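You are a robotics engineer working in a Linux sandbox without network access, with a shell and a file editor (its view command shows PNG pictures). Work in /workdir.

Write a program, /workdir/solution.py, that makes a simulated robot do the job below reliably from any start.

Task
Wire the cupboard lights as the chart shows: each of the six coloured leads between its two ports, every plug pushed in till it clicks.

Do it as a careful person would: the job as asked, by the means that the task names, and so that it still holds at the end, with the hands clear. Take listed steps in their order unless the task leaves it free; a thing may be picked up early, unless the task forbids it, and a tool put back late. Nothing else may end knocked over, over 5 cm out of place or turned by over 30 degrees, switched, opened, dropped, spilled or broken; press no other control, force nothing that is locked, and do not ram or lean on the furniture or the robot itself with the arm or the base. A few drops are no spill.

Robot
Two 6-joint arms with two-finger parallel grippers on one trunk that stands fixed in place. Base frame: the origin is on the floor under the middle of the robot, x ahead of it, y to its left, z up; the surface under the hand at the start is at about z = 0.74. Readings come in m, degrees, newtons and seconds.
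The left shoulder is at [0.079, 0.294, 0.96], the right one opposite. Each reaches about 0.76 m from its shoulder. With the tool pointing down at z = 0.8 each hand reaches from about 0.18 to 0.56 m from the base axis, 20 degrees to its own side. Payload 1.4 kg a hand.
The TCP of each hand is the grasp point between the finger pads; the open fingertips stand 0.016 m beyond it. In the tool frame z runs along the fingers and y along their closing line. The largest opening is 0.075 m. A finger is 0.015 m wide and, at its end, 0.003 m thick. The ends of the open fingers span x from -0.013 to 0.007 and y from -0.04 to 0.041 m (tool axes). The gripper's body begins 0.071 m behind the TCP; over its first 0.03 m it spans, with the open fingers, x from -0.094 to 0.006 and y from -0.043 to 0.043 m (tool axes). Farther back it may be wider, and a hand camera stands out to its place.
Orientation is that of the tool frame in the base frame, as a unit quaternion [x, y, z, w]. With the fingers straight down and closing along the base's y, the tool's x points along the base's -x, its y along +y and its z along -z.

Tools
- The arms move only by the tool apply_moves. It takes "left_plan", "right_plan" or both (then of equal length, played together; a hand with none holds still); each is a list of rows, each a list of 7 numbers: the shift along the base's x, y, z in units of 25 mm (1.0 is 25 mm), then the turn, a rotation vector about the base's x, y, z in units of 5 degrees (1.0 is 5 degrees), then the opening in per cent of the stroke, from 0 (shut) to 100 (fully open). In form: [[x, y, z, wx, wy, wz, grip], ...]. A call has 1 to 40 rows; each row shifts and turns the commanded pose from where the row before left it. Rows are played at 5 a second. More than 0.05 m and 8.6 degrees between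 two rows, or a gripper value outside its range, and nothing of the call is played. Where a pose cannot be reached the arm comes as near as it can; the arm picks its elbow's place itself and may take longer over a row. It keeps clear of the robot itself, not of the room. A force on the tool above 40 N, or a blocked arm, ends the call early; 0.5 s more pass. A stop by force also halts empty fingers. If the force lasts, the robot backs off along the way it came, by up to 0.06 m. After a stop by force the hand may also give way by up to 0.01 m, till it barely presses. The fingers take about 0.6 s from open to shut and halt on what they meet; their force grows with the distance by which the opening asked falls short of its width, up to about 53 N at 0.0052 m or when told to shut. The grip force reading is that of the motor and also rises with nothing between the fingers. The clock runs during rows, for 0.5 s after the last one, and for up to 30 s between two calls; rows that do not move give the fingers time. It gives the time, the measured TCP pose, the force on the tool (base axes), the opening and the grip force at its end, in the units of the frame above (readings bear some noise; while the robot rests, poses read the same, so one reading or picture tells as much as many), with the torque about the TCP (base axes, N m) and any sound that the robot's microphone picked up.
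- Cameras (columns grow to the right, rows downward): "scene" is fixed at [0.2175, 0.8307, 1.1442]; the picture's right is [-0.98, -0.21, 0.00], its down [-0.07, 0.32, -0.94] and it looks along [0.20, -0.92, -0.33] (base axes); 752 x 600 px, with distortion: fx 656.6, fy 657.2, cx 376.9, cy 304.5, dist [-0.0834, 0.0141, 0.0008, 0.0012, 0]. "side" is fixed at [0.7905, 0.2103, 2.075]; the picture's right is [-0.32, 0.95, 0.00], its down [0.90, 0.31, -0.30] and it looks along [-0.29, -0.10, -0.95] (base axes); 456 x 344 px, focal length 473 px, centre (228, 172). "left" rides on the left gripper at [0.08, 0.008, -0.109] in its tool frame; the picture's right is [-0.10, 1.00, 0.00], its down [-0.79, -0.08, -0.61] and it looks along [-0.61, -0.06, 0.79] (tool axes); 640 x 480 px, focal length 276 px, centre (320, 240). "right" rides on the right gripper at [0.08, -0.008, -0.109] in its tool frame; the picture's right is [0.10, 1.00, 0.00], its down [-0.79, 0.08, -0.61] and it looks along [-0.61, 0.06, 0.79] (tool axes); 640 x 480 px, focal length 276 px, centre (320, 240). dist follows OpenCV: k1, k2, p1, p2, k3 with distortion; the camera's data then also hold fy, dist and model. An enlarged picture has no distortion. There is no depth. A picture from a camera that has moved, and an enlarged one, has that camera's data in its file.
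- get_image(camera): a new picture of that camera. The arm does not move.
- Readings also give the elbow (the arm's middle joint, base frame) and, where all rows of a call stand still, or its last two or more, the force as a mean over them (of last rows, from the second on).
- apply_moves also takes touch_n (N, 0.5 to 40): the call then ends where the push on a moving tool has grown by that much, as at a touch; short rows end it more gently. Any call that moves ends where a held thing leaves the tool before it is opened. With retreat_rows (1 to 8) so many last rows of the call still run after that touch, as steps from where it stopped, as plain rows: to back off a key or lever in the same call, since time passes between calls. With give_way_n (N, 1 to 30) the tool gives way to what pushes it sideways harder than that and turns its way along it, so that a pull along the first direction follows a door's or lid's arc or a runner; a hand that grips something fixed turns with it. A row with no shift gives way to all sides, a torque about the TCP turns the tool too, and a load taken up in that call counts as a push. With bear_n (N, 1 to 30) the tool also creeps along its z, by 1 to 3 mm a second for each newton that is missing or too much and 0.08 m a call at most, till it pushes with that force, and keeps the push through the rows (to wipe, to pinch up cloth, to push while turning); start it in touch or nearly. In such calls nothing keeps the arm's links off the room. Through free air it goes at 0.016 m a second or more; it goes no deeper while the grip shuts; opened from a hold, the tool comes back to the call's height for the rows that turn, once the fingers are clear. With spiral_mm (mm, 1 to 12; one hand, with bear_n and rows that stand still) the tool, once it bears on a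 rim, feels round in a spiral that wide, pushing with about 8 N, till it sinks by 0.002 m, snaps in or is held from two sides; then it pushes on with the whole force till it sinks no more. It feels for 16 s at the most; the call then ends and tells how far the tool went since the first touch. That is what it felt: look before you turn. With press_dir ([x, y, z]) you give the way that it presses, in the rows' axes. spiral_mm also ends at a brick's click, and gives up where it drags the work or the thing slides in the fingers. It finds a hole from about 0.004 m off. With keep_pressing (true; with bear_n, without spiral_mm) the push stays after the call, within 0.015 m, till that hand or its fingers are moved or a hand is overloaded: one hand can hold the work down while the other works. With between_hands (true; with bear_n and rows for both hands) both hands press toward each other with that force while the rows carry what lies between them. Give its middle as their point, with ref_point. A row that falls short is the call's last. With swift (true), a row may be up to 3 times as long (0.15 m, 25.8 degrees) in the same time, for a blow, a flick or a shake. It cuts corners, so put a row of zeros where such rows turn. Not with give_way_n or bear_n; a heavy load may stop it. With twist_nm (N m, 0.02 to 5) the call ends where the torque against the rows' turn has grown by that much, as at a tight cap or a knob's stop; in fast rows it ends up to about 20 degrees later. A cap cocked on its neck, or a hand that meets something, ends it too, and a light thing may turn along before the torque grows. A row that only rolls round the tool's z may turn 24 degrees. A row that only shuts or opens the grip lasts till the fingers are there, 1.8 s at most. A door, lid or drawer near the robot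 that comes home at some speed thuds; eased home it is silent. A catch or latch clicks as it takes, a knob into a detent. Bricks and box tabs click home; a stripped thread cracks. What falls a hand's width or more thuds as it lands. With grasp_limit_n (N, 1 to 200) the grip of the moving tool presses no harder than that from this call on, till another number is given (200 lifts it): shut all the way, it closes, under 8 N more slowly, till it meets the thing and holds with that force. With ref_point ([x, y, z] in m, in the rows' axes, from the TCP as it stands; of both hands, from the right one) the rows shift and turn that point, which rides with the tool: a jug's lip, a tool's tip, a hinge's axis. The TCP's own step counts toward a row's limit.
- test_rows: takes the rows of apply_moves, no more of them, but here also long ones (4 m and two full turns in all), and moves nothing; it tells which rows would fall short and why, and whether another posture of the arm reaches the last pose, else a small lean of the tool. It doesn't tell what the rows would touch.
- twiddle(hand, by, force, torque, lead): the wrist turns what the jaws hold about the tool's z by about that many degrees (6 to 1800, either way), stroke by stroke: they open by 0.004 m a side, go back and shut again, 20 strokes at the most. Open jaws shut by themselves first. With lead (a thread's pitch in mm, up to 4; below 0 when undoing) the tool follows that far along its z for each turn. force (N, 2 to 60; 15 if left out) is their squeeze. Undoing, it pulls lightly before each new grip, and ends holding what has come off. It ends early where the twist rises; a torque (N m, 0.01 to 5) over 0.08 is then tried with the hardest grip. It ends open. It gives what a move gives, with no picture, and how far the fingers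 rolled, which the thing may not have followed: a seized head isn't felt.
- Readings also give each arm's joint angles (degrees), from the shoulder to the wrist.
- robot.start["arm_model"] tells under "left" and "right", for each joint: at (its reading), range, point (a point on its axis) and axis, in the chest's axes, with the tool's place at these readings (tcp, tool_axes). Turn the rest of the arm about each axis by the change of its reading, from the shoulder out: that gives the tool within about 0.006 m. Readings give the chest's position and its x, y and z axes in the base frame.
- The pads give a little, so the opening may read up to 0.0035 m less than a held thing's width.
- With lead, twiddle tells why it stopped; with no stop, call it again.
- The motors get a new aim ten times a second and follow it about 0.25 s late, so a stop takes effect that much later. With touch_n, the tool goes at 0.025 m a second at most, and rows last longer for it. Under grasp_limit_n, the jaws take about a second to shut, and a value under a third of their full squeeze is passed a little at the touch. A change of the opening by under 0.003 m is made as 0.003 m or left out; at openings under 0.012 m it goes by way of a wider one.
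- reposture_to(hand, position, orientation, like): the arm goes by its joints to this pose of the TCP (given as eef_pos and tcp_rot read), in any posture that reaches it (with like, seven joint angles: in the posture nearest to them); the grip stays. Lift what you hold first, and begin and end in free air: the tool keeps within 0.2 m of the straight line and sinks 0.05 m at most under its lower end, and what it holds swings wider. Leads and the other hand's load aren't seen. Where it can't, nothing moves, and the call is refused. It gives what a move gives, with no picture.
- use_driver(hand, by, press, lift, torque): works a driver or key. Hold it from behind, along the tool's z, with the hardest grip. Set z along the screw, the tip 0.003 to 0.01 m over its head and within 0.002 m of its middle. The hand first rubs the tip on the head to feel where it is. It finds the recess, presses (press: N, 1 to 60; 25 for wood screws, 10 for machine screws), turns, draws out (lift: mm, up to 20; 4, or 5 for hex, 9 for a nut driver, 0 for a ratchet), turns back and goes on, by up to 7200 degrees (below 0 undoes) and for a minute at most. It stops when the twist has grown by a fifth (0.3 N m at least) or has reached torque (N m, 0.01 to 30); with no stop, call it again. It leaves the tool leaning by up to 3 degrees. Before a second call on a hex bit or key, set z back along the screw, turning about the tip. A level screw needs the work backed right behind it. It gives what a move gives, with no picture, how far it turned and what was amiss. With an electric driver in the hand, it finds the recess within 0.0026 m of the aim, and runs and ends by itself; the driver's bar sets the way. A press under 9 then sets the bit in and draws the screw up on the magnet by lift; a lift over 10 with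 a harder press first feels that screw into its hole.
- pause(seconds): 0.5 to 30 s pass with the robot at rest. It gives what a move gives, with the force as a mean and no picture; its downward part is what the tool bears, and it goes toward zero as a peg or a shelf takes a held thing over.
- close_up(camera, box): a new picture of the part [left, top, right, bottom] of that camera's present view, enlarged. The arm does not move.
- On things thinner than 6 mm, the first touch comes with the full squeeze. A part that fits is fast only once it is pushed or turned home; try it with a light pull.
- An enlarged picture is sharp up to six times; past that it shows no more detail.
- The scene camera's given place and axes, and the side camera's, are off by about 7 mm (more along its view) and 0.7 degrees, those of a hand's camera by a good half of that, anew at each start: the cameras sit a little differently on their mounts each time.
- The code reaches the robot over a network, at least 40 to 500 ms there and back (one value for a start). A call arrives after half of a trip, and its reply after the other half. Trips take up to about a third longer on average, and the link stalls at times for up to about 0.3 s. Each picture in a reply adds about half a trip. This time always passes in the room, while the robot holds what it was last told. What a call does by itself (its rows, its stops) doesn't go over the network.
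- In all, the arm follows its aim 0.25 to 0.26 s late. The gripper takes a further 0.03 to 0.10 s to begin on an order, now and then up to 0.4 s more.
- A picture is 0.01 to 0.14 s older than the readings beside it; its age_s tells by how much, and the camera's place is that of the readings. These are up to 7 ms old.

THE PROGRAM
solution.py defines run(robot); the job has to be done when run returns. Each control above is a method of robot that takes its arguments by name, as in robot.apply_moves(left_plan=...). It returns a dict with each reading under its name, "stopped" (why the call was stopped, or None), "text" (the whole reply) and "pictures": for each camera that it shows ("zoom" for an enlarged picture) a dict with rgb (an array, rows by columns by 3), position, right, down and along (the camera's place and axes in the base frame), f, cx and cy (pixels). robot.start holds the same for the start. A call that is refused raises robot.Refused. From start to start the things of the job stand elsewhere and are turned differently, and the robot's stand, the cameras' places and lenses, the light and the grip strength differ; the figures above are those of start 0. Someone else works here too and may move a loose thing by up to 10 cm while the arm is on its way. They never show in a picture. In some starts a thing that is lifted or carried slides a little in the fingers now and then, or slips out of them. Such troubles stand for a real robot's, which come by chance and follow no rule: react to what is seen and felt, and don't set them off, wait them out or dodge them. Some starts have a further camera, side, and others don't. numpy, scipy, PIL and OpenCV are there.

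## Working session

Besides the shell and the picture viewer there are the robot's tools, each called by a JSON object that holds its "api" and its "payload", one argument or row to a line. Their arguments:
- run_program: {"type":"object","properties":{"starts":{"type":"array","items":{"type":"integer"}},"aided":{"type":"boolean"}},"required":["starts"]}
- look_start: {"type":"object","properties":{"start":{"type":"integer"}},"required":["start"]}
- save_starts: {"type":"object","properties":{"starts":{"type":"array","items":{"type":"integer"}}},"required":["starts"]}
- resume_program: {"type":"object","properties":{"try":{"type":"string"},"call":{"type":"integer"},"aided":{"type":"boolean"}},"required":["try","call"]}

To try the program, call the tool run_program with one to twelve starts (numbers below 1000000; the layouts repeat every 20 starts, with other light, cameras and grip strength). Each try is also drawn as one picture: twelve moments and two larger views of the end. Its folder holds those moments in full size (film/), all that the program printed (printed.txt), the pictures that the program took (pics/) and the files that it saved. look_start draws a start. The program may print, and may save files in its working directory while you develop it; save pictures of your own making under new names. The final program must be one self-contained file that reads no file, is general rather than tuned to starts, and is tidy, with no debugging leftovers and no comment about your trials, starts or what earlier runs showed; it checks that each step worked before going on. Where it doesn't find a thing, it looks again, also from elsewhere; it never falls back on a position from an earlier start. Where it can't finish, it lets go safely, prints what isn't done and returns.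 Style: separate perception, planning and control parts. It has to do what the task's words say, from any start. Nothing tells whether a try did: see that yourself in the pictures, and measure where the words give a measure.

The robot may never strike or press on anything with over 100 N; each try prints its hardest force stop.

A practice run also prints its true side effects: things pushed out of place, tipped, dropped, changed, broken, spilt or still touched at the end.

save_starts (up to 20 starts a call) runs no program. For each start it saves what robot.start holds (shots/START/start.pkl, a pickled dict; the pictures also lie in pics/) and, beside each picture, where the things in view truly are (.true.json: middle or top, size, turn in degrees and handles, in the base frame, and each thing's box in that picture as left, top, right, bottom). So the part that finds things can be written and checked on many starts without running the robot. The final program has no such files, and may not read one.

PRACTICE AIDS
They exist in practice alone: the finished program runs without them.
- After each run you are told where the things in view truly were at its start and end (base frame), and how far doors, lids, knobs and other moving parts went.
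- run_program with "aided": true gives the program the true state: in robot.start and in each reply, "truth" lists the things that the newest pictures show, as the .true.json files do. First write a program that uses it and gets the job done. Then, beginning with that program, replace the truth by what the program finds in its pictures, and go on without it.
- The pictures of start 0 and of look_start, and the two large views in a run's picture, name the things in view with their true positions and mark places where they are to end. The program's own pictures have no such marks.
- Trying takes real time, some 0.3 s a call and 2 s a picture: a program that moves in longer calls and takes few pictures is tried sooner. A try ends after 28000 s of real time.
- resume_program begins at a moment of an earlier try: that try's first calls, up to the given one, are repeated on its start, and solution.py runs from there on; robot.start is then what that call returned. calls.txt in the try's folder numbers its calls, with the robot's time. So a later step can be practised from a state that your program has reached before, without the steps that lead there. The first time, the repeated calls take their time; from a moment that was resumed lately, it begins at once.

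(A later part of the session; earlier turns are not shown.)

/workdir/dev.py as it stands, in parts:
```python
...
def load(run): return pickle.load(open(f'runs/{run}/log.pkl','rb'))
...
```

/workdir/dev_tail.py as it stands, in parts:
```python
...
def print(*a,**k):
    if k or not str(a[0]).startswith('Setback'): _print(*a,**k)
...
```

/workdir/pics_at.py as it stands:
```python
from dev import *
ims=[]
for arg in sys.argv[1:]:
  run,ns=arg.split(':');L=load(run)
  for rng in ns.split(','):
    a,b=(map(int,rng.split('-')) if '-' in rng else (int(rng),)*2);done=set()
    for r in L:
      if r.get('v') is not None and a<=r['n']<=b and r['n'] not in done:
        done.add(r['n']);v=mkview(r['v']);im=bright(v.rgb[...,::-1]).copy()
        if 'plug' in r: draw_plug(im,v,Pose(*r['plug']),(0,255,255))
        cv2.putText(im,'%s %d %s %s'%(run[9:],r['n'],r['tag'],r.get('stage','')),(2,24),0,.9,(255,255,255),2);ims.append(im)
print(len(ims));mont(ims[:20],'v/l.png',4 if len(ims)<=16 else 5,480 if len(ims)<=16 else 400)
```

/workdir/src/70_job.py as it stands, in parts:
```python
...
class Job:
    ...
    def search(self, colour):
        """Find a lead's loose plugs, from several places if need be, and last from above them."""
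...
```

{"api": "run_program", "payload": {
  "starts": [16,19,36,39,56,59]
}}

```text
start 16: the program ran to its end; ended at 854 s after 451 calls; force stops 1, the hardest at 40 N; side effects: none; picture: runs/019_start16/film.png
truly, at the start (base frame, m): red lead middle [0.35, 0.264, 0.743]; red plug middle [0.462, 0.241, 0.746], turned -117.0 degrees; red plug middle [0.434, 0.188, 0.746], turned -117.0 degrees; black lead middle [0.343, 0.06, 0.744]; black plug middle [0.439, 0.125, 0.746], turned -66.0 degrees; black plug middle [0.453, 0.082, 0.746], turned -64.0 degrees; blue lead middle [0.348, -0.009, 0.744]; blue plug middle [0.456, -0.016, 0.746], turned -110.0 degrees; blue plug middle [0.455, -0.048, 0.746], turned -98.0 degrees; yellow lead middle [0.322, -0.197, 0.743]; yellow plug middle [0.408, -0.123, 0.746], turned -65.0 degrees; yellow plug middle [0.434, -0.177, 0.746], turned -65.0 degrees; green lead middle [0.358, -0.314, 0.743]; green plug middle [0.456, -0.255, 0.746], turned -74.0 degrees; green plug middle [0.472, -0.313, 0.746], turned -74.0 degrees; purple lead middle [0.243, -0.383, 0.741]
truly, at the end (base frame, m): red lead middle [0.419, 0.093, 0.76]; red plug middle [0.526, 0.155, 0.776], turned -90.0 degrees; red plug middle [0.526, 0.035, 0.776], turned -90.0 degrees; black lead middle [0.434, 0.126, 0.76]; black plug middle [0.528, 0.235, 0.776], turned -90.0 degrees; black plug middle [0.527, 0.075, 0.776], turned -89.0 degrees; blue lead middle [0.431, 0.001, 0.759]; blue plug middle [0.526, -0.005, 0.776], turned -91.0 degrees; blue plug middle [0.525, -0.07, 0.776], turned -91.0 degrees; yellow lead middle [0.444, -0.206, 0.763]; yellow plug middle [0.526, -0.15, 0.776], turned -91.0 degrees;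 yellow plug middle [0.526, -0.326, 0.776], turned -91.0 degrees; green lead middle [0.421, -0.189, 0.759]; green plug middle [0.526, -0.114, 0.776], turned -89.0 degrees; green plug middle [0.526, -0.258, 0.776], turned -90.0 degrees; purple lead middle [0.429, -0.285, 0.761]
All twelve plugs have clicked into their ports.

start 19: the program ran to its end; ended at 1182 s after 520 calls; force stops 0; side effects: none; picture: runs/019_start19/film.png
truly, at the start (base frame, m): red lead middle [0.328, 0.277, 0.743]; red plug middle [0.43, 0.327, 0.746], turned -79.0 degrees; red plug middle [0.441, 0.268, 0.746], turned -79.0 degrees; black lead middle [0.382, 0.147, 0.743]; black plug middle [0.496, 0.169, 0.746], turned -94.0 degrees; black plug middle [0.492, 0.109, 0.746], turned -94.0 degrees; blue lead middle [0.369, 0.004, 0.744]; blue plug middle [0.486, 0.034, 0.746], turned -87.0 degrees; blue plug middle [0.471, -0.024, 0.746], turned -86.0 degrees; yellow lead middle [0.36, -0.064, 0.744]; yellow plug middle [0.476, -0.072, 0.747], turned -109.0 degrees; yellow plug middle [0.454, -0.121, 0.746], turned -100.0 degrees; green lead middle [0.26, -0.233, 0.742]; green plug middle [0.353, -0.167, 0.746], turned -70.0 degrees; green plug middle [0.373, -0.224, 0.746], turned -70.0 degrees; purple lead middle [0.35, -0.335, 0.743]
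truly, at the end (base frame, m): red lead middle [0.45, 0.111, 0.767]; red plug middle [0.526, 0.205, 0.776], turned -89.0 degrees; red plug middle [0.526, 0.085, 0.776], turned -90.0 degrees; black lead middle [0.429, 0.183, 0.758]; black plug middle [0.528, 0.285, 0.776], turned -90.0 degrees; black plug middle [0.527, 0.125, 0.776], turned -89.0 degrees; blue lead middle [0.447, -0.032, 0.759]; blue plug middle [0.526, 0.045, 0.776], turned -89.0 degrees; blue plug middle [0.525, -0.02, 0.775], turned -90.0 degrees; yellow lead middle [0.438, -0.171, 0.76]; yellow plug middle [0.525, -0.1, 0.775], turned -89.0 degrees; yellow plug middle [0.526, -0.276, 0.776], turned -90.0 degrees; green lead middle [0.473, -0.125, 0.764]; green plug middle [0.524, -0.065, 0.776], turned -88.0 degrees; green plug middle [0.526, -0.208, 0.776], turned -90.0 degrees; purple lead middle [0.43, -0.24, 0.758]
All twelve plugs have clicked into their ports.

start 36: the program ran to its end; ended at 864 s after 424 calls; force stops 0; side effects: none; picture: runs/019_start36/film.png
truly, at the start (base frame, m): red lead middle [0.35, 0.264, 0.743]; red plug middle [0.462, 0.241, 0.746], turned -117.0 degrees; red plug middle [0.434, 0.188, 0.746], turned -117.0 degrees; black lead middle [0.343, 0.06, 0.744]; black plug middle [0.439, 0.125, 0.746], turned -66.0 degrees; black plug middle [0.453, 0.082, 0.746], turned -64.0 degrees; blue lead middle [0.348, -0.009, 0.744]; blue plug middle [0.456, -0.016, 0.746], turned -110.0 degrees; blue plug middle [0.455, -0.048, 0.746], turned -98.0 degrees; yellow lead middle [0.322, -0.197, 0.743]; yellow plug middle [0.408, -0.123, 0.746], turned -65.0 degrees; yellow plug middle [0.434, -0.177, 0.746], turned -65.0 degrees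; green lead middle [0.358, -0.314, 0.743]; green plug middle [0.456, -0.255, 0.746], turned -74.0 degrees; green plug middle [0.472, -0.313, 0.746], turned -74.0 degrees; purple lead middle [0.243, -0.383, 0.741]
truly, at the end (base frame, m): red lead middle [0.419, 0.097, 0.76]; red plug middle [0.526, 0.155, 0.776], turned -90.0 degrees; red plug middle [0.526, 0.035, 0.776], turned -90.0 degrees; black lead middle [0.426, 0.143, 0.76]; black plug middle [0.528, 0.235, 0.776], turned -90.0 degrees; black plug middle [0.527, 0.075, 0.776], turned -90.0 degrees; blue lead middle [0.439, 0.01, 0.76]; blue plug middle [0.526, -0.005, 0.776], turned -90.0 degrees; blue plug middle [0.526, -0.07, 0.776], turned -91.0 degrees; yellow lead middle [0.441, -0.208, 0.761]; yellow plug middle [0.524, -0.15, 0.776], turned -91.0 degrees; yellow plug middle [0.525, -0.326, 0.775], turned -91.0 degrees; green lead middle [0.421, -0.19, 0.759]; green plug middle [0.526, -0.114, 0.776], turned -89.0 degrees; green plug middle [0.526, -0.258, 0.776], turned -90.0 degrees; purple lead middle [0.429, -0.286, 0.761]
All twelve plugs have clicked into their ports.

start 39: the program ran to its end; ended at 901 s after 465 calls; force stops 0; side effects: none; picture: runs/019_start39/film.png
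truly, at the start (base frame, m): red lead middle [0.328, 0.277, 0.743]; red plug middle [0.43, 0.327, 0.746], turned -79.0 degrees; red plug middle [0.441, 0.268, 0.746], turned -79.0 degrees; black lead middle [0.382, 0.147, 0.743]; black plug middle [0.496, 0.169, 0.746], turned -94.0 degrees; black plug middle [0.492, 0.109, 0.746], turned -94.0 degrees; blue lead middle [0.369, 0.004, 0.744]; blue plug middle [0.486, 0.034, 0.746], turned -87.0 degrees; blue plug middle [0.471, -0.024, 0.746], turned -86.0 degrees; yellow lead middle [0.36, -0.064, 0.744]; yellow plug middle [0.476, -0.072, 0.747], turned -109.0 degrees; yellow plug middle [0.454, -0.121, 0.746], turned -100.0 degrees; green lead middle [0.26, -0.233, 0.742]; green plug middle [0.353, -0.167, 0.746], turned -70.0 degrees; green plug middle [0.373, -0.224, 0.746], turned -70.0 degrees; purple lead middle [0.35, -0.335, 0.743]
truly, at the end (base frame, m): red lead middle [0.445, 0.116, 0.766]; red plug middle [0.526, 0.205, 0.776], turned -89.0 degrees; red plug middle [0.524, 0.085, 0.776], turned -90.0 degrees; black lead middle [0.429, 0.185, 0.757]; black plug middle [0.528, 0.285, 0.776], turned -89.0 degrees; black plug middle [0.528, 0.125, 0.776], turned -90.0 degrees; blue lead middle [0.438, -0.033, 0.758]; blue plug middle [0.526, 0.045, 0.776], turned -89.0 degrees; blue plug middle [0.525, -0.021, 0.776], turned -88.0 degrees; yellow lead middle [0.43, -0.176, 0.758]; yellow plug middle [0.526, -0.1, 0.776], turned -90.0 degrees; yellow plug middle [0.526, -0.276, 0.776], turned -90.0 degrees; green lead middle [0.422, -0.139, 0.756]; green plug middle [0.525, -0.065, 0.776], turned -88.0 degrees; green plug middle [0.526, -0.208, 0.776], turned -90.0 degrees; purple lead middle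 [0.428, -0.24, 0.762]
All twelve plugs have clicked into their ports.

start 56: the program ran to its end; ended at 840 s after 451 calls; force stops 0; side effects: none; picture: runs/019_start56/film.png
truly, at the start (base frame, m): red lead middle [0.35, 0.264, 0.743]; red plug middle [0.462, 0.241, 0.746], turned -117.0 degrees; red plug middle [0.434, 0.188, 0.746], turned -117.0 degrees; black lead middle [0.343, 0.06, 0.744]; black plug middle [0.439, 0.125, 0.746], turned -66.0 degrees; black plug middle [0.453, 0.082, 0.746], turned -64.0 degrees; blue lead middle [0.348, -0.009, 0.744]; blue plug middle [0.456, -0.016, 0.746], turned -110.0 degrees; blue plug middle [0.455, -0.048, 0.746], turned -98.0 degrees; yellow lead middle [0.322, -0.197, 0.743]; yellow plug middle [0.408, -0.123, 0.746], turned -65.0 degrees; yellow plug middle [0.434, -0.177, 0.746], turned -65.0 degrees; green lead middle [0.358, -0.314, 0.743]; green plug middle [0.456, -0.255, 0.746], turned -74.0 degrees; green plug middle [0.472, -0.313, 0.746], turned -74.0 degrees; purple lead middle [0.243, -0.383, 0.741]
truly, at the end (base frame, m): red lead middle [0.419, 0.095, 0.76]; red plug middle [0.526, 0.155, 0.776], turned -89.0 degrees; red plug middle [0.526, 0.035, 0.776], turned -91.0 degrees; black lead middle [0.457, 0.103, 0.764]; black plug middle [0.528, 0.235, 0.776], turned -90.0 degrees; black plug middle [0.528, 0.075, 0.776], turned -90.0 degrees; blue lead middle [0.432, -0.011, 0.761]; blue plug middle [0.526, -0.005, 0.776], turned -89.0 degrees; blue plug middle [0.526, -0.07, 0.776], turned -91.0 degrees; yellow lead middle [0.438, -0.209, 0.76]; yellow plug middle [0.526, -0.15, 0.776], turned -90.0 degrees; yellow plug middle [0.525, -0.326, 0.775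], turned -91.0 degrees; green lead middle [0.421, -0.191, 0.759]; green plug middle [0.526, -0.114, 0.776], turned -89.0 degrees; green plug middle [0.525, -0.258, 0.776], turned -90.0 degrees; purple lead middle [0.428, -0.286, 0.761]
All twelve plugs have clicked into their ports.

start 59: the program ran to its end; ended at 1007 s after 571 calls; force stops 1, the hardest at 40 N; side effects: none; picture: runs/019_start59/film.png
truly, at the start (base frame, m): red lead middle [0.328, 0.277, 0.743]; red plug middle [0.43, 0.327, 0.746], turned -79.0 degrees; red plug middle [0.441, 0.268, 0.746], turned -79.0 degrees; black lead middle [0.382, 0.147, 0.743]; black plug middle [0.496, 0.169, 0.746], turned -94.0 degrees; black plug middle [0.492, 0.109, 0.746], turned -94.0 degrees; blue lead middle [0.369, 0.004, 0.744]; blue plug middle [0.486, 0.034, 0.746], turned -87.0 degrees; blue plug middle [0.471, -0.024, 0.746], turned -86.0 degrees; yellow lead middle [0.36, -0.064, 0.744]; yellow plug middle [0.476, -0.072, 0.747], turned -109.0 degrees; yellow plug middle [0.454, -0.121, 0.746], turned -100.0 degrees; green lead middle [0.26, -0.233, 0.742]; green plug middle [0.353, -0.167, 0.746], turned -70.0 degrees; green plug middle [0.373, -0.224, 0.746], turned -70.0 degrees; purple lead middle [0.35, -0.335, 0.743]
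truly, at the end (base frame, m): red lead middle [0.445, 0.116, 0.765]; red plug middle [0.525, 0.204, 0.775], turned -88.0 degrees; red plug middle [0.525, 0.085, 0.775], turned -90.0 degrees; black lead middle [0.428, 0.185, 0.756]; black plug middle [0.528, 0.285, 0.776], turned -89.0 degrees; black plug middle [0.528, 0.125, 0.776], turned -89.0 degrees; blue lead middle [0.444, -0.039, 0.762]; blue plug middle [0.526, 0.044, 0.776], turned -88.0 degrees; blue plug middle [0.525, -0.021, 0.776], turned -88.0 degrees; yellow lead middle [0.429, -0.181, 0.757]; yellow plug middle [0.526, -0.1, 0.776], turned -90.0 degrees; yellow plug middle [0.526, -0.276, 0.776], turned -90.0 degrees; green lead middle [0.425, -0.145, 0.756]; green plug middle [0.524, -0.065, 0.776], turned -88.0 degrees; green plug middle [0.526, -0.208, 0.776], turned -90.0 degrees; purple lead middle [0.428, -0.24, 0.761]
All twelve plugs have clicked into their ports.
```

```bash
cd /workdir; python summ.py 019_ | grep -E "==|!!|DRAG|<|\*|ANEW|CHECK|pull" | cut -c1-250; grep -E "stopped|pop" runs/019*/log.txt | cut -c1-200
```

```text
== 019_start16
[189] left blue -30,-218,-61 cost 0.86 <dip 20> z-0.8 ->4 |f2.2,1.6 p-1.7 s1.0 m[4. 0.8 0.4] 5.6 8.5 OK16
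[214] left red -103,-48,-27 cost 0.03 z2.3 ->3 *STOP <regain 16.3 True> 
   !! [230] SETBACK red stopped in row 14 (left hand): the force on the tool passed its limit at 40 N (the readings are from after the s
[230] ANEW red 3
[232] CHECK [3] ({3}, set())
[263] DRAG left red -75,-7,46 cost 1.45 at [-71.3 -3.6 2.9] yaw 46 open 23.7 to [-112. -22.3 2.9] yaw 0 z0.5 <gap 0.0122>
[332] DRAG right green -59,-564,-13 cost 1.76 at [-92.6 -558.1 2.4] yaw -9 open 14.6 to [-138.4 -564.6 2.4] yaw 3 z0.9 gap0.0013 <gap 0.0013>
[402] DRAG right purple -167,-455,51 cost 1.61 at [-163.2 -449.1 7.9] yaw 52 open 23.7 to [-67. -410.3 7.9] yaw 0 z2. <gap 0.0122>
[416] right purple -82,-420,46 along -6 open 26 cost 0.57 <dip 6> z0.6 ->8 |f0.5,0.4 p-1.6 s1.0 m[1.8 1. 1.1] 3.3 4.2 5.2 5.5 8.9 OK28
== 019_start19
[182] DRAG left red -75,-13,73 cost 1.58 at [-81. -34.5 2.9] yaw 72 open 19.0 to [-124. -58.4 2.9] yaw 0 z1.2 <gap 0.012>
[198] DRAG left red -63,-24,57 cost 1.55 at [-68.4 -33.6 7.9] yaw 55 open 23.7 to [-113. -53.7 7.9] yaw 0 z0.3 <gap 0.012>
[292] right yellow -84,-404,-23 cost 0.34 z0.3 ->10 |f1.5,0.3 p-0.4 s1.0 m[3.3 -0.4 1.] 4.9 5.7 7.6 10. OK24 <dip 12>
[321] DRAG right yellow -17,-374,-31 cost 5.49 at [-68.3 -354.7 2.4] yaw -16 open 14.6 to [-127.9 -392.4 2.4] yaw 11 z1.6 gap0.0065 <gap 0.0031> <dip 10>
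[339] DRAG right yellow -79,-335,20 cost 1.95 at [-72.9 -333. 7.9] yaw 19 open 23.7 to [-82. -395.1 7.9] yaw 0 z1.5 <gap 0.0117> <dip 7>
[355] DRAG right yellow -88,-357,14 cost 1.55 at [-82.5 -354.6 7.9] yaw 14 open 23.7 to [-97. -417.1 7.9] yaw 0 z1.1 <gap 0.0117> <dip 6>
[372] DRAG right yellow -94,-354,21 cost 2.07 at [-96.2 -354.5 7.9] yaw 22 open 23.7 to [-105. -428.9 7.9] yaw 0 z0.5 <gap 0.012> <dip 8>
[388] DRAG right yellow -88,-384,12 cost 1.99 at [-108.6 -387.5 2.9] yaw 13 open 19.0 to [-94. -443.9 2.9] yaw 0 z1. <gap 0.012> <dip 9>
[403] DRAG right yellow -83,-400,-3 cost 1.86 at [-93.6 -399.4 2.9] yaw -0 open 23.7 to [-113. -445.4 2.9] yaw -0 z-0.3 <gap 0.012>
[444] right purple -81,-640,-56 cost 0.03 z0. ->11 |f1.,-0.2 p-0.8 s1.0 m[3.3 -1. 0.7] 4.6 5.4 6.9 10. OK24 <dip 10>
[472] DRAG right yellow -86,-414,-13 cost 1.50 at [-80.8 -416.1 7.9] yaw -13 open 23.7 to [-127.5 -440.8 7.9] yaw 20 z2.6 <gap 0.0117>
== 019_start36
[238] DRAG left black -20,-140,42 cost 1.97 at [-35.8 -152.6 2.9] yaw 41 open 19.0 to [-124. -139.8 2.9] yaw -0 z0.8 <gap 0.0119>
[305] DRAG right green -59,-566,-12 cost 1.60 at [-78.6 -562.6 2.9] yaw -11 open 19.0 to [-124. -565.7 2.9] yaw -0 z3.6 <gap 0.0119>
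[376] DRAG right purple -166,-457,53 cost 1.60 at [-161.5 -451.2 7.9] yaw 53 open 23.7 to [-82. -411.9 7.9] yaw 0 z0.1 <gap 0.0116>
[388] right purple -98,-423,47 cost 0.41 <dip 5> z0.9 ->8 |f0.8,0.3 p-2.8 s1.0 m[4. -0.4 1.4] 5.9 6.5 7.3 7.4 11.1 OK28
== 019_start39
[189] DRAG left red -77,-13,74 cost 1.56 at [-83.5 -33.9 2.9] yaw 72 open 19.0 to [-124. -57.7 2.9] yaw 0 z1.5 <gap 0.0121>
[204] DRAG left red -60,-26,54 cost 1.51 at [-56.7 -23. 7.9] yaw 53 open 23.7 to [-97. -56.2 7.9] yaw 0 z2. <gap 0.0118>
[299] right yellow -84,-404,-21 cost 0.32 z0.6 ->10 |f1.3,0.4 p-0.6 s1.0 m[3.2 -1. 1.] 5.1 5.7 6.4 8.4 10.6 OK28 <dip 13>
[327] DRAG right yellow -18,-373,-32 cost 5.40 at [-68.1 -354.7 2.3] yaw -16 open 14.6 to [-127.8 -392. 2.3] yaw 10 z0.7 gap0.0034 <gap 0.0031> <dip 10>
[346] DRAG right yellow -70,-319,19 cost 2.18 at [-80.1 -321.9 7.9] yaw 20 open 23.7 to [-113. -408.8 7.9] yaw 0 z0.2 <gap 0.0121> <dip 10>
[362] DRAG right yellow -65,-369,1 cost 1.69 at [-76.9 -368.1 7.9] yaw 4 open 23.7 to [-113. -413.7 7.9] yaw -0 z-0.2 <gap 0.0121>
[376] right yellow -73,-392,-10 along -6 open 26 cost 0.56 <dip 10> z1. ->7 |f0.7,0.5 p-4.2 s1.0 m[4.6 -1.5 1.6] 5.4 5.7 7. 9.8 OK24
== 019_start56
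[185] left blue -34,-225,-62 along -11 open 26 cost 0.79 <dip 19> z-3. ->4 |f2.4,2.6 p-6.7 s0.0 m[3.8 0.5 0.4] 4.2 4.6 5.5 9.1 OK24
[213] left red -103,-48,-27 along -11 open 26 cost 0.15 z2.2 ->3 <regain 95.6 True> 
   !! [230] SETBACK red something holds the red lead back
[230] ANEW red 3
[232] CHECK [3] ({3}, set())
[264] DRAG left red -78,-9,45 cost 1.35 at [-73.2 -5.2 2.9] yaw 46 open 23.7 to [-97. -68.7 2.9] yaw 0 z-0.4 <gap 0.0122>
[334] DRAG right green -59,-564,-12 cost 1.56 at [-78.5 -560.8 2.9] yaw -12 open 19.0 to [-124. -563.7 2.9] yaw -0 z0.7 <gap 0.0118>
[403] DRAG right purple -165,-460,51 cost 1.60 at [-159.1 -455.8 7.9] yaw 50 open 23.7 to [-82. -415.4 7.9] yaw 0 z0.7 <gap 0.0118>
[416] right purple -98,-425,46 cost 0.36 <dip 5> z1. ->8 |f1.7,0.9 p-1.4 s1.0 m[2.8 1. 0.8] 4.7 5.1 5.6 9.4 OK24
== 019_start59
[189] DRAG left red -72,-15,69 cost 1.59 at [-80. -35.2 2.9] yaw 70 open 19.0 to [-124. -60. 2.9] yaw 0 z1.4 <gap 0.012>
[203] DRAG left red -60,-25,55 cost 1.53 at [-57.3 -21.8 7.9] yaw 54 open 23.7 to [-97. -54.6 7.9] yaw 0 z1.1 <gap 0.012>
[299] right yellow -84,-404,-23 cost 0.36 z0.6 ->10 |f0.5,0.7 p-0.3 s1.0 m[2.8 -1.1 1.4] 4.7 5.9 7.8 9.7 OK24 <dip 14>
[328] DRAG right yellow -17,-377,-34 cost 5.47 at [-67.4 -357.9 2.3] yaw -8 open 14.6 to [-142.6 -393.7 2.3] yaw 17 z1.3 gap0.0024 *STOP 
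   !! [339] SETBACK yellow stopped in row 12 (right hand): the force on the tool passed its limit at 40 N (the readings are from after t
 <regain 12.2 True> <dip 18>
[347] DRAG right yellow -21,-325,10 cost 5.23 at [-94.5 -340.8 2.3] yaw 20 open 14.6 to [-177.8 -406.1 2.3] yaw 12 z1.8 gap0.003 <gap 0.003> <dip 31>
[365] DRAG right yellow -42,-317,21 cost 2.33 at [-78.4 -325.4 2.4] yaw 6 open 14.6 to [-138.2 -405.4 2.4] yaw -9 z1.1 gap0.0063 <gap 0.003> <dip 10>
[381] DRAG right yellow -78,-364,1 cost 2.17 at [-87.4 -364.7 7.9] yaw 1 open 23.7 to [-113. -393.7 7.9] yaw -0 z-4.5 gap0.0171 <gap 0.0168>
[396] right yellow -79,-378,-15 along -6 open 21 cost 0.87 <dip 10> z1.3 gap0.0162 
   !! [406] SETBACK yellow the fingers do not hold the yellow plug by its body
[433] right purple -82,-642,-55 cost 0.04 z-0.1 ->11 |f0.5,0. p-0.1 s1.0 m[3.6 0.3 1.3] 5. 5.9 10.3 OK20 <dip 11>
[461] DRAG right yellow -81,-367,-10 cost 2.09 at [-74.4 -367.5 7.9] yaw -6 open 23.7 to [-97. -396.8 7.9] yaw -0 z1.6 <gap 0.0123> <dip 8>
[478] DRAG right yellow -93,-374,-9 cost 2.10 at [-95.1 -371.6 7.9] yaw -7 open 23.7 to [-105. -403.6 7.9] yaw -0 z1.9 <gap 0.012> <dip 9>
[494] DRAG right yellow -93,-378,-5 cost 2.13 at [-176. -384.9 2.3] yaw 86 open 14.6 to [-187.2 -407.3 2.3] yaw 80 z1.2 gap0.0015 <gap 0.0015> <dip 8>
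[509] DRAG right yellow -100,-377,-8 cost 2.18 at [-110.5 -375. 7.9] yaw -5 open 23.7 to [-113. -407.4 7.9] yaw -0 z0.7 <gap 0.0132> <dip 9>
[523] DRAG right yellow -87,-383,-2 cost 1.59 at [-80.8 -381.8 7.9] yaw -0 open 23.7 to [-97. -412.7 7.9] yaw -0 z0.2 <gap 0.0123>
[536] right yellow -91,-392,-9 along -6 open 21 cost 0.73 <dip 9> z-0. ->7 |f0.4,1. p-0.4 s1.0 m[4.9 -2. 1.2] 6.6 7.4 10.8 OK20
runs/019_start16/log.txt:[225]    * stopped in row 14 (left hand): the force on the tool passed its limit at 40 N (the readings are from after the stop); the commanded pose is now the me
runs/019_start16/log.txt:[230] SETBACK red stopped in row 14 (left hand): the force on the tool passed its limit at 40 N (the readings are from after the stop); the commanded pose is now the measured 
runs/019_start59/log.txt:[337]    * stopped in row 12 (right hand): the force on the tool passed its limit at 40 N (the readings are from after the stop); the commanded pose is now the m
runs/019_start59/log.txt:[339] SETBACK yellow stopped in row 12 (right hand): the force on the tool passed its limit at 40 N (the readings are from after the stop); the commanded pose is now the measu
```

```bash
cd /workdir && python pics_at.py 019_start16:211-238 019_start56:210-238 019_start59:324-347; sed -n '/^\[214\] PICK/,/^\[236\]/p' runs/019_start16/log.txt | cut -c1-160; sed -n '/^\[213\] PICK/,/^\[236\]/p' runs/019_start56/log.txt | cut -c1-160
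```

```text
25
[214] PICK left red -103,-48,-27 along -9 open 26 cost 0.03
[218]    steer err [2.7 0.  0.6] z 39.1
[219]    steer err [ 0.9  0.3 -0.4] z 35.1
[220]    steer err [ 3.6 -1.1  3.8] z 20.1
[221]    steer err [ 5.4 -2.5  4.7] z 17.1
[222]    steer err [ 5.5 -2.8  4.3] z 17.1
[223]    steer err [ 4.9 -0.7  2.4] z 17.1
[224]   hold err [ 4.  -0.6  2.3] gap 0.0122 fr [0.3 0.6 0.3 0.1 0.4 0.2] sag [ 0.  -0.2 -0.  -0.1  0.   0.2]
[224] PLUG red 3
[225] TEXT apply_moves stops so far: 1, the hardest at 40 N
[225]    * stopped in row 14 (left hand): the force on the tool passed its limit at 40 N (the readings are from after the stop); the commanded pose is now the m
[227] TEXT reposture_to stops so far: 1, the hardest at 40 N
[227] NOTE regain 16.3 True
[228]    steer err [ 1.5 -2.8  2.1] z 19.1
[230] SETBACK red stopped in row 14 (left hand): the force on the tool passed its limit at 40 N (the readings are from after the stop); the commanded pose is no
[230] PICK ANEW red 3
[232] CHECK [3] ({3}, set())
[234] over left x -213 y -21 red:-106,-47,-20;-77,4,-10 green:-83,-489,20;-65,-548,10 purple:-191,-573,10;-182,-631,10
[235]   fit top [ 0.3 -0.8  0. ] [-0.3  0.1 -2.1] support 1.0 1.0
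[236]   fit top [ 0.  -0.5  0. ] [-0.3  0.1 -4.2] support 0.5 1.0
[213] PICK left red -103,-48,-27 along -11 open 26 cost 0.15
[217]    steer err [-1.7  0.9 -2.1] z 39.1
[218]    steer err [-0.8  0.5 -1.2] z 35.1
[219]    steer err [3.7 0.5 3.5] z 20.1
[220]    steer err [ 5.3 -2.6  4.8] z 17.1
[221]    steer err [ 5.9 -0.5  4.8] z 17.1
[222]    steer err [ 4.6 -2.5  2.7] z 17.1
[223]   hold err [ 3.7 -2.4  2.2] gap 0.0122 fr [0.3 0.6 0.6 0.4 0.3 0.4] sag [ 0.  -0.1 -0.2 -0.2  0.2  0.2]
[223] PLUG red 3
[225] NOTE regain 95.6 True
[228]    steer err [ 0.6 -0.8  1.5] z 19.1
[230] SETBACK red something holds the red lead back
[230] PICK ANEW red 3
[232] CHECK [3] ({3}, set())
[234] over left x -213 y -21 red:-83,-0,-20;-106,-48,-20 green:-84,-490,20;-68,-547,20 purple:-192,-573,10;-183,-631,10
[235]   fit top [0.3 0.3 0. ] [-0.2  0.1  0.9] support 0.3 1.0
[236]   fit top [-0.6 -0.5  0. ] [-0.  -0.  -2.5] support 0.5 1.0
```

View /workdir/v/l.png

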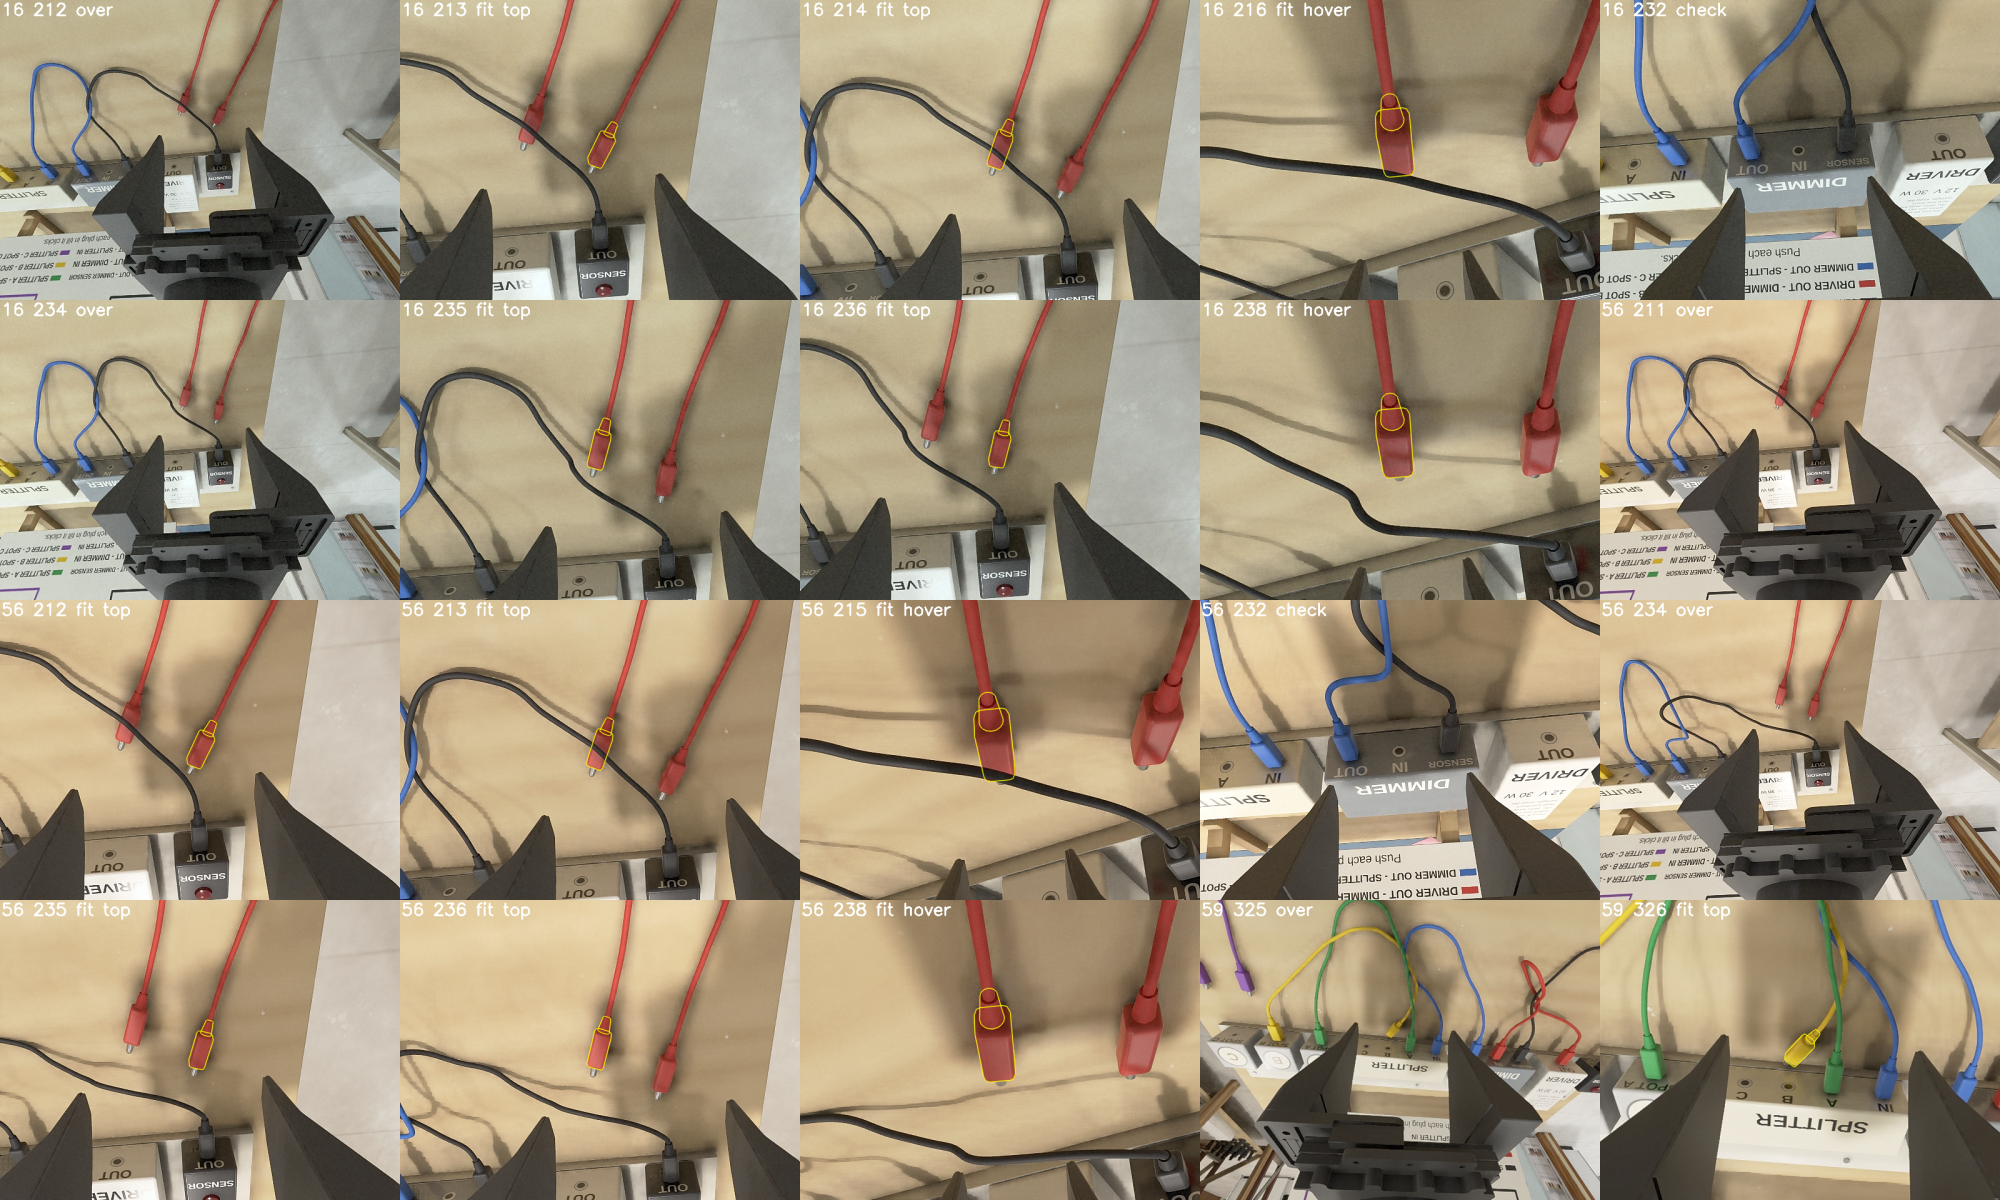

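```bash
cd /workdir && cat > t_hold.py <<'E'
import re,glob,numpy as np,pickle
H=[]
for path in sorted(glob.glob('runs/01[789]_*/log.txt')):
    kind=None;cur=None
    for l in open(path):
        if ' PICK ' in l or ' DRAG ' in l: kind=l.split()[1];cur=None
        m=re.search(r'hold err \[([^\]]*)\] gap (\S+)',l)
        if m: cur=dict(run=path.split('/')[1],n=l.split(']')[0][1:],kind=kind,e=np.array(m[1].split(),float),gap=float(m[2]),out='');H.append(cur)
        if cur and 'SEATED' in l: cur['out']+='ok'+l.split()[-1]
        if cur and ('SETBACK' in l or 'regain' in l): cur['out']+=l[6:60].strip()
        if cur and ' over ' in l: cur=None
for k in('PICK','DRAG'):
    E=np.array([h['e'] for h in H if h['kind']==k]);print(k,len(E),np.percentile(np.hypot(E[:,0],E[:,1]),[50,90,95,98,99]),np.percentile(E[:,2],[1,50,90,95,98,99]))
for h in H:
    if np.hypot(*h['e'][:2])>2.8 or h['kind']=='PICK' and h['e'][2]>2.4: print(h['run'],h['n'],h['kind'],h['e'],h['gap'],h['out'])
F=[]
for run in sorted(glob.glob('runs/019_*/log.pkl')):
    L=pickle.load(open(run,'rb'));F+=[r['F'] for r in L if r['tag']=='call' and r['tool'][1][2]>0.06 and len(r['aims'])>5 and r['tool'][1][0]<-0.05]
F=np.array(F);print(len(F),np.percentile(F,[0,1,10,50,90,99,100],axis=0))
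E
python t_hold.py
```

```text
PICK 349 [1.14017543 2.87326016 3.44474828 4.38401316 4.76869677] [-0.8    0.8    1.8    2.26   2.6    4.176]
DRAG 121 [1.80277564 4.4384682  5.13517283 6.90400404 6.99034806] [-3.82  1.1   5.3  13.6  25.06 25.7 ]
017_start1 242 DRAG [-2.7  3.9  1.3] 0.0021 
017_start10 84 PICK [-3.5  2.6  1.1] 0.0122 ok1
017_start10 190 DRAG [-0.   3.5  2.2] 0.0046 
017_start10 206 PICK [-2.5  3.6  2. ] 0.0122 ok1
017_start10 301 PICK [3.  1.5 1.3] 0.012 ok1
017_start10 377 PICK [-3.2 -1.8 -0.3] 0.0122 ok1
017_start12 229 PICK [ 4.1  0.4 12.6] 0.0259 SETBACK yellow the fingers have met something on the w
017_start12 358 PICK [-2.   3.   0.1] 0.0123 ok1
017_start13 164 PICK [0.8 3.2 1. ] 0.0123 ok1
017_start13 192 PICK [-4.   3.8  1.5] 0.0123 ok1
017_start13 378 DRAG [-3.  -0.1  2.1] 0.012 
017_start15 266 PICK [ 1.6 -0.1  4.8] 0.0122 ok1
017_start15 315 DRAG [3.5 0.2 2.1] 0.0117 
017_start2 85 PICK [-2.4  2.4  1.7] 0.0122 ok1
017_start4 241 DRAG [ 4.3 -1.1  4.3] 0.0 SETBACK red the fingers have missed the red lead
017_start4 272 PICK [0.7 0.7 6.6] 0.0259 SETBACK red the fingers have met something on the way
017_start4 287 PICK [2.2 2.2 7. ] 0.0263 SETBACK red the fingers have met something on the way
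017_start7 262 DRAG [7.  0.3 4.7] 0.0018 
017_start7 379 PICK [-2.6 -1.5  0.8] 0.012 ok1
017_start9 376 DRAG [-0.5  3.6 15.3] 0.0187 SETBACK yellow the fingers have met something on the w
017_start9 389 DRAG [ 0.6  3.  12.5] 0.0195 SETBACK yellow the fingers have met something on the w
017_start9 402 DRAG [ 0.3  3.8 12.7] 0.0195 SETBACK yellow the fingers have met something on the w
018_start1012 278 PICK [2.7 1.2 2.6] 0.0122 ok1
018_start123446 416 PICK [-2.1 -2.2 -0.4] 0.0121 ok1
018_start16 167 PICK [0.3 2.  2.9] 0.0122 ok1
018_start16 497 DRAG [ 6.9 -0.6  3.4] 0.0131 
018_start16 567 PICK [3.  0.3 1. ] 0.0122 ok1
018_start16 598 PICK [6.3 3.2 2.6] 0.0122 ok1
018_start16 625 DRAG [3.5 7.  2.3] 0.0122 
018_start16 641 PICK [1.7 3.4 0.6] 0.0122 ok1
018_start16 767 DRAG [4.6 3.8 6. ] 0.0189 SETBACK blue the fingers have met something on the way
018_start17 85 PICK [-2.8  1.   1. ] 0.012 ok1
018_start18 83 PICK [-1.2 -2.7  0.2] 0.0122 ok1
018_start18 330 DRAG [ 3.9 -2.3  3.2] 0.0016 
018_start18 376 PICK [-0.6  3.   0.9] 0.0122 ok1
018_start19 219 PICK [-3.9  1.6  1. ] 0.012 ok1
018_start19 327 DRAG [3.1 2.6 0.6] 0.0065 
018_start19 500 PICK [ 0.8 -2.8  0.3] 0.0122 SETBACK yellow the yellow plug does not go into SPLITT
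018_start19 765 DRAG [2.6 2.  2.2] 0.0013 
018_start19 816 DRAG [-1.8 -2.7 -4.4] 0.0122 
018_start19 848 DRAG [-4.9 -0.9  1.2] 0.0018 
018_start19 864 DRAG [-3.  -0.5  1.1] 0.0047 
018_start19 896 PICK [-4.4 -0.9  0.4] 0.0122 ok3
018_start2024 142 PICK [-0.5  1.2  2.6] 0.012 ok1
018_start2024 322 DRAG [ 3.5 -0.   2.3] 0.0118 
018_start2024 338 PICK [6.2 1.1 3.5] 0.0122 ok1
018_start2024 366 PICK [ 2.8 -0.3  1.8] 0.012 ok1
018_start2024 392 PICK [-2.8 -0.1  1.3] 0.0122 ok1
018_start3333 83 PICK [-3.3  1.1  1. ] 0.0121 ok1
018_start3333 358 PICK [ 3.2 -0.4  2.3] 0.0121 ok1
018_start3333 420 PICK [-1.2 -2.8  0.2] 0.0122 ok1
018_start55555 169 PICK [2.8 0.6 1.6] 0.0121 ok1
018_start70011 266 PICK [ 3.5 -1.5  2.5] 0.0122 ok1
018_start70011 333 DRAG [6.4 2.5 2.4] 0.0 SETBACK green the fingers have missed the green lead
018_start70011 418 PICK [-5.  -0.5  0.6] 0.0122 ok1
018_start999985 82 DRAG [-1.6  2.6 -0.6] 0.012 
019_start16 171 PICK [-0.1  1.3  2.6] 0.0122 ok1
019_start16 224 PICK [ 4.  -0.6  2.3] 0.0122 NOTE regain 16.3 TrueSETBACK red stopped in row 14 (left hand): the force o
019_start16 283 PICK [-2.5  2.2  0.6] 0.0122 ok1
019_start16 409 DRAG [4.1 1.4 2. ] 0.0122 
019_start19 328 DRAG [2.2 3.  1.6] 0.0065 
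019_start19 494 PICK [3.1 2.  1.8] 0.0122 ok1
019_start36 313 DRAG [ 6.2 -1.8  3.6] 0.0119 
019_start39 227 PICK [-2.5  2.   1.1] 0.0121 ok1
019_start39 335 DRAG [2.9 0.9 0.7] 0.0034 
019_start56 194 PICK [-2.9  3.4 -3. ] 0.0122 ok1
019_start56 223 PICK [ 3.7 -2.4  2.2] 0.0122 NOTE regain 95.6 TrueSETBACK red something holds the red lead back
019_start56 272 DRAG [-3.6  2.7 -0.4] 0.0125 
019_start56 342 DRAG [5.1 0.6 0.7] 0.0118 
019_start59 279 PICK [3.1 0.6 1.2] 0.012 ok1
019_start59 335 DRAG [1.4 4.4 1.3] 0.0024 SETBACK yellow stopped in row 12 (right hand): the forNOTE regain 12.2 True
019_start59 469 DRAG [3.  2.6 1.6] 0.0123 
394 [[-9.6   -6.7   -8.4  ]
 [-8.514 -4.614 -3.107]
 [-5.47  -2.4   -2.1  ]
 [-0.4    0.    -0.5  ]
 [ 1.47   1.5    2.17 ]
 [ 3.849  3.6    3.007]
 [17.6   10.5    3.7  ]]
```

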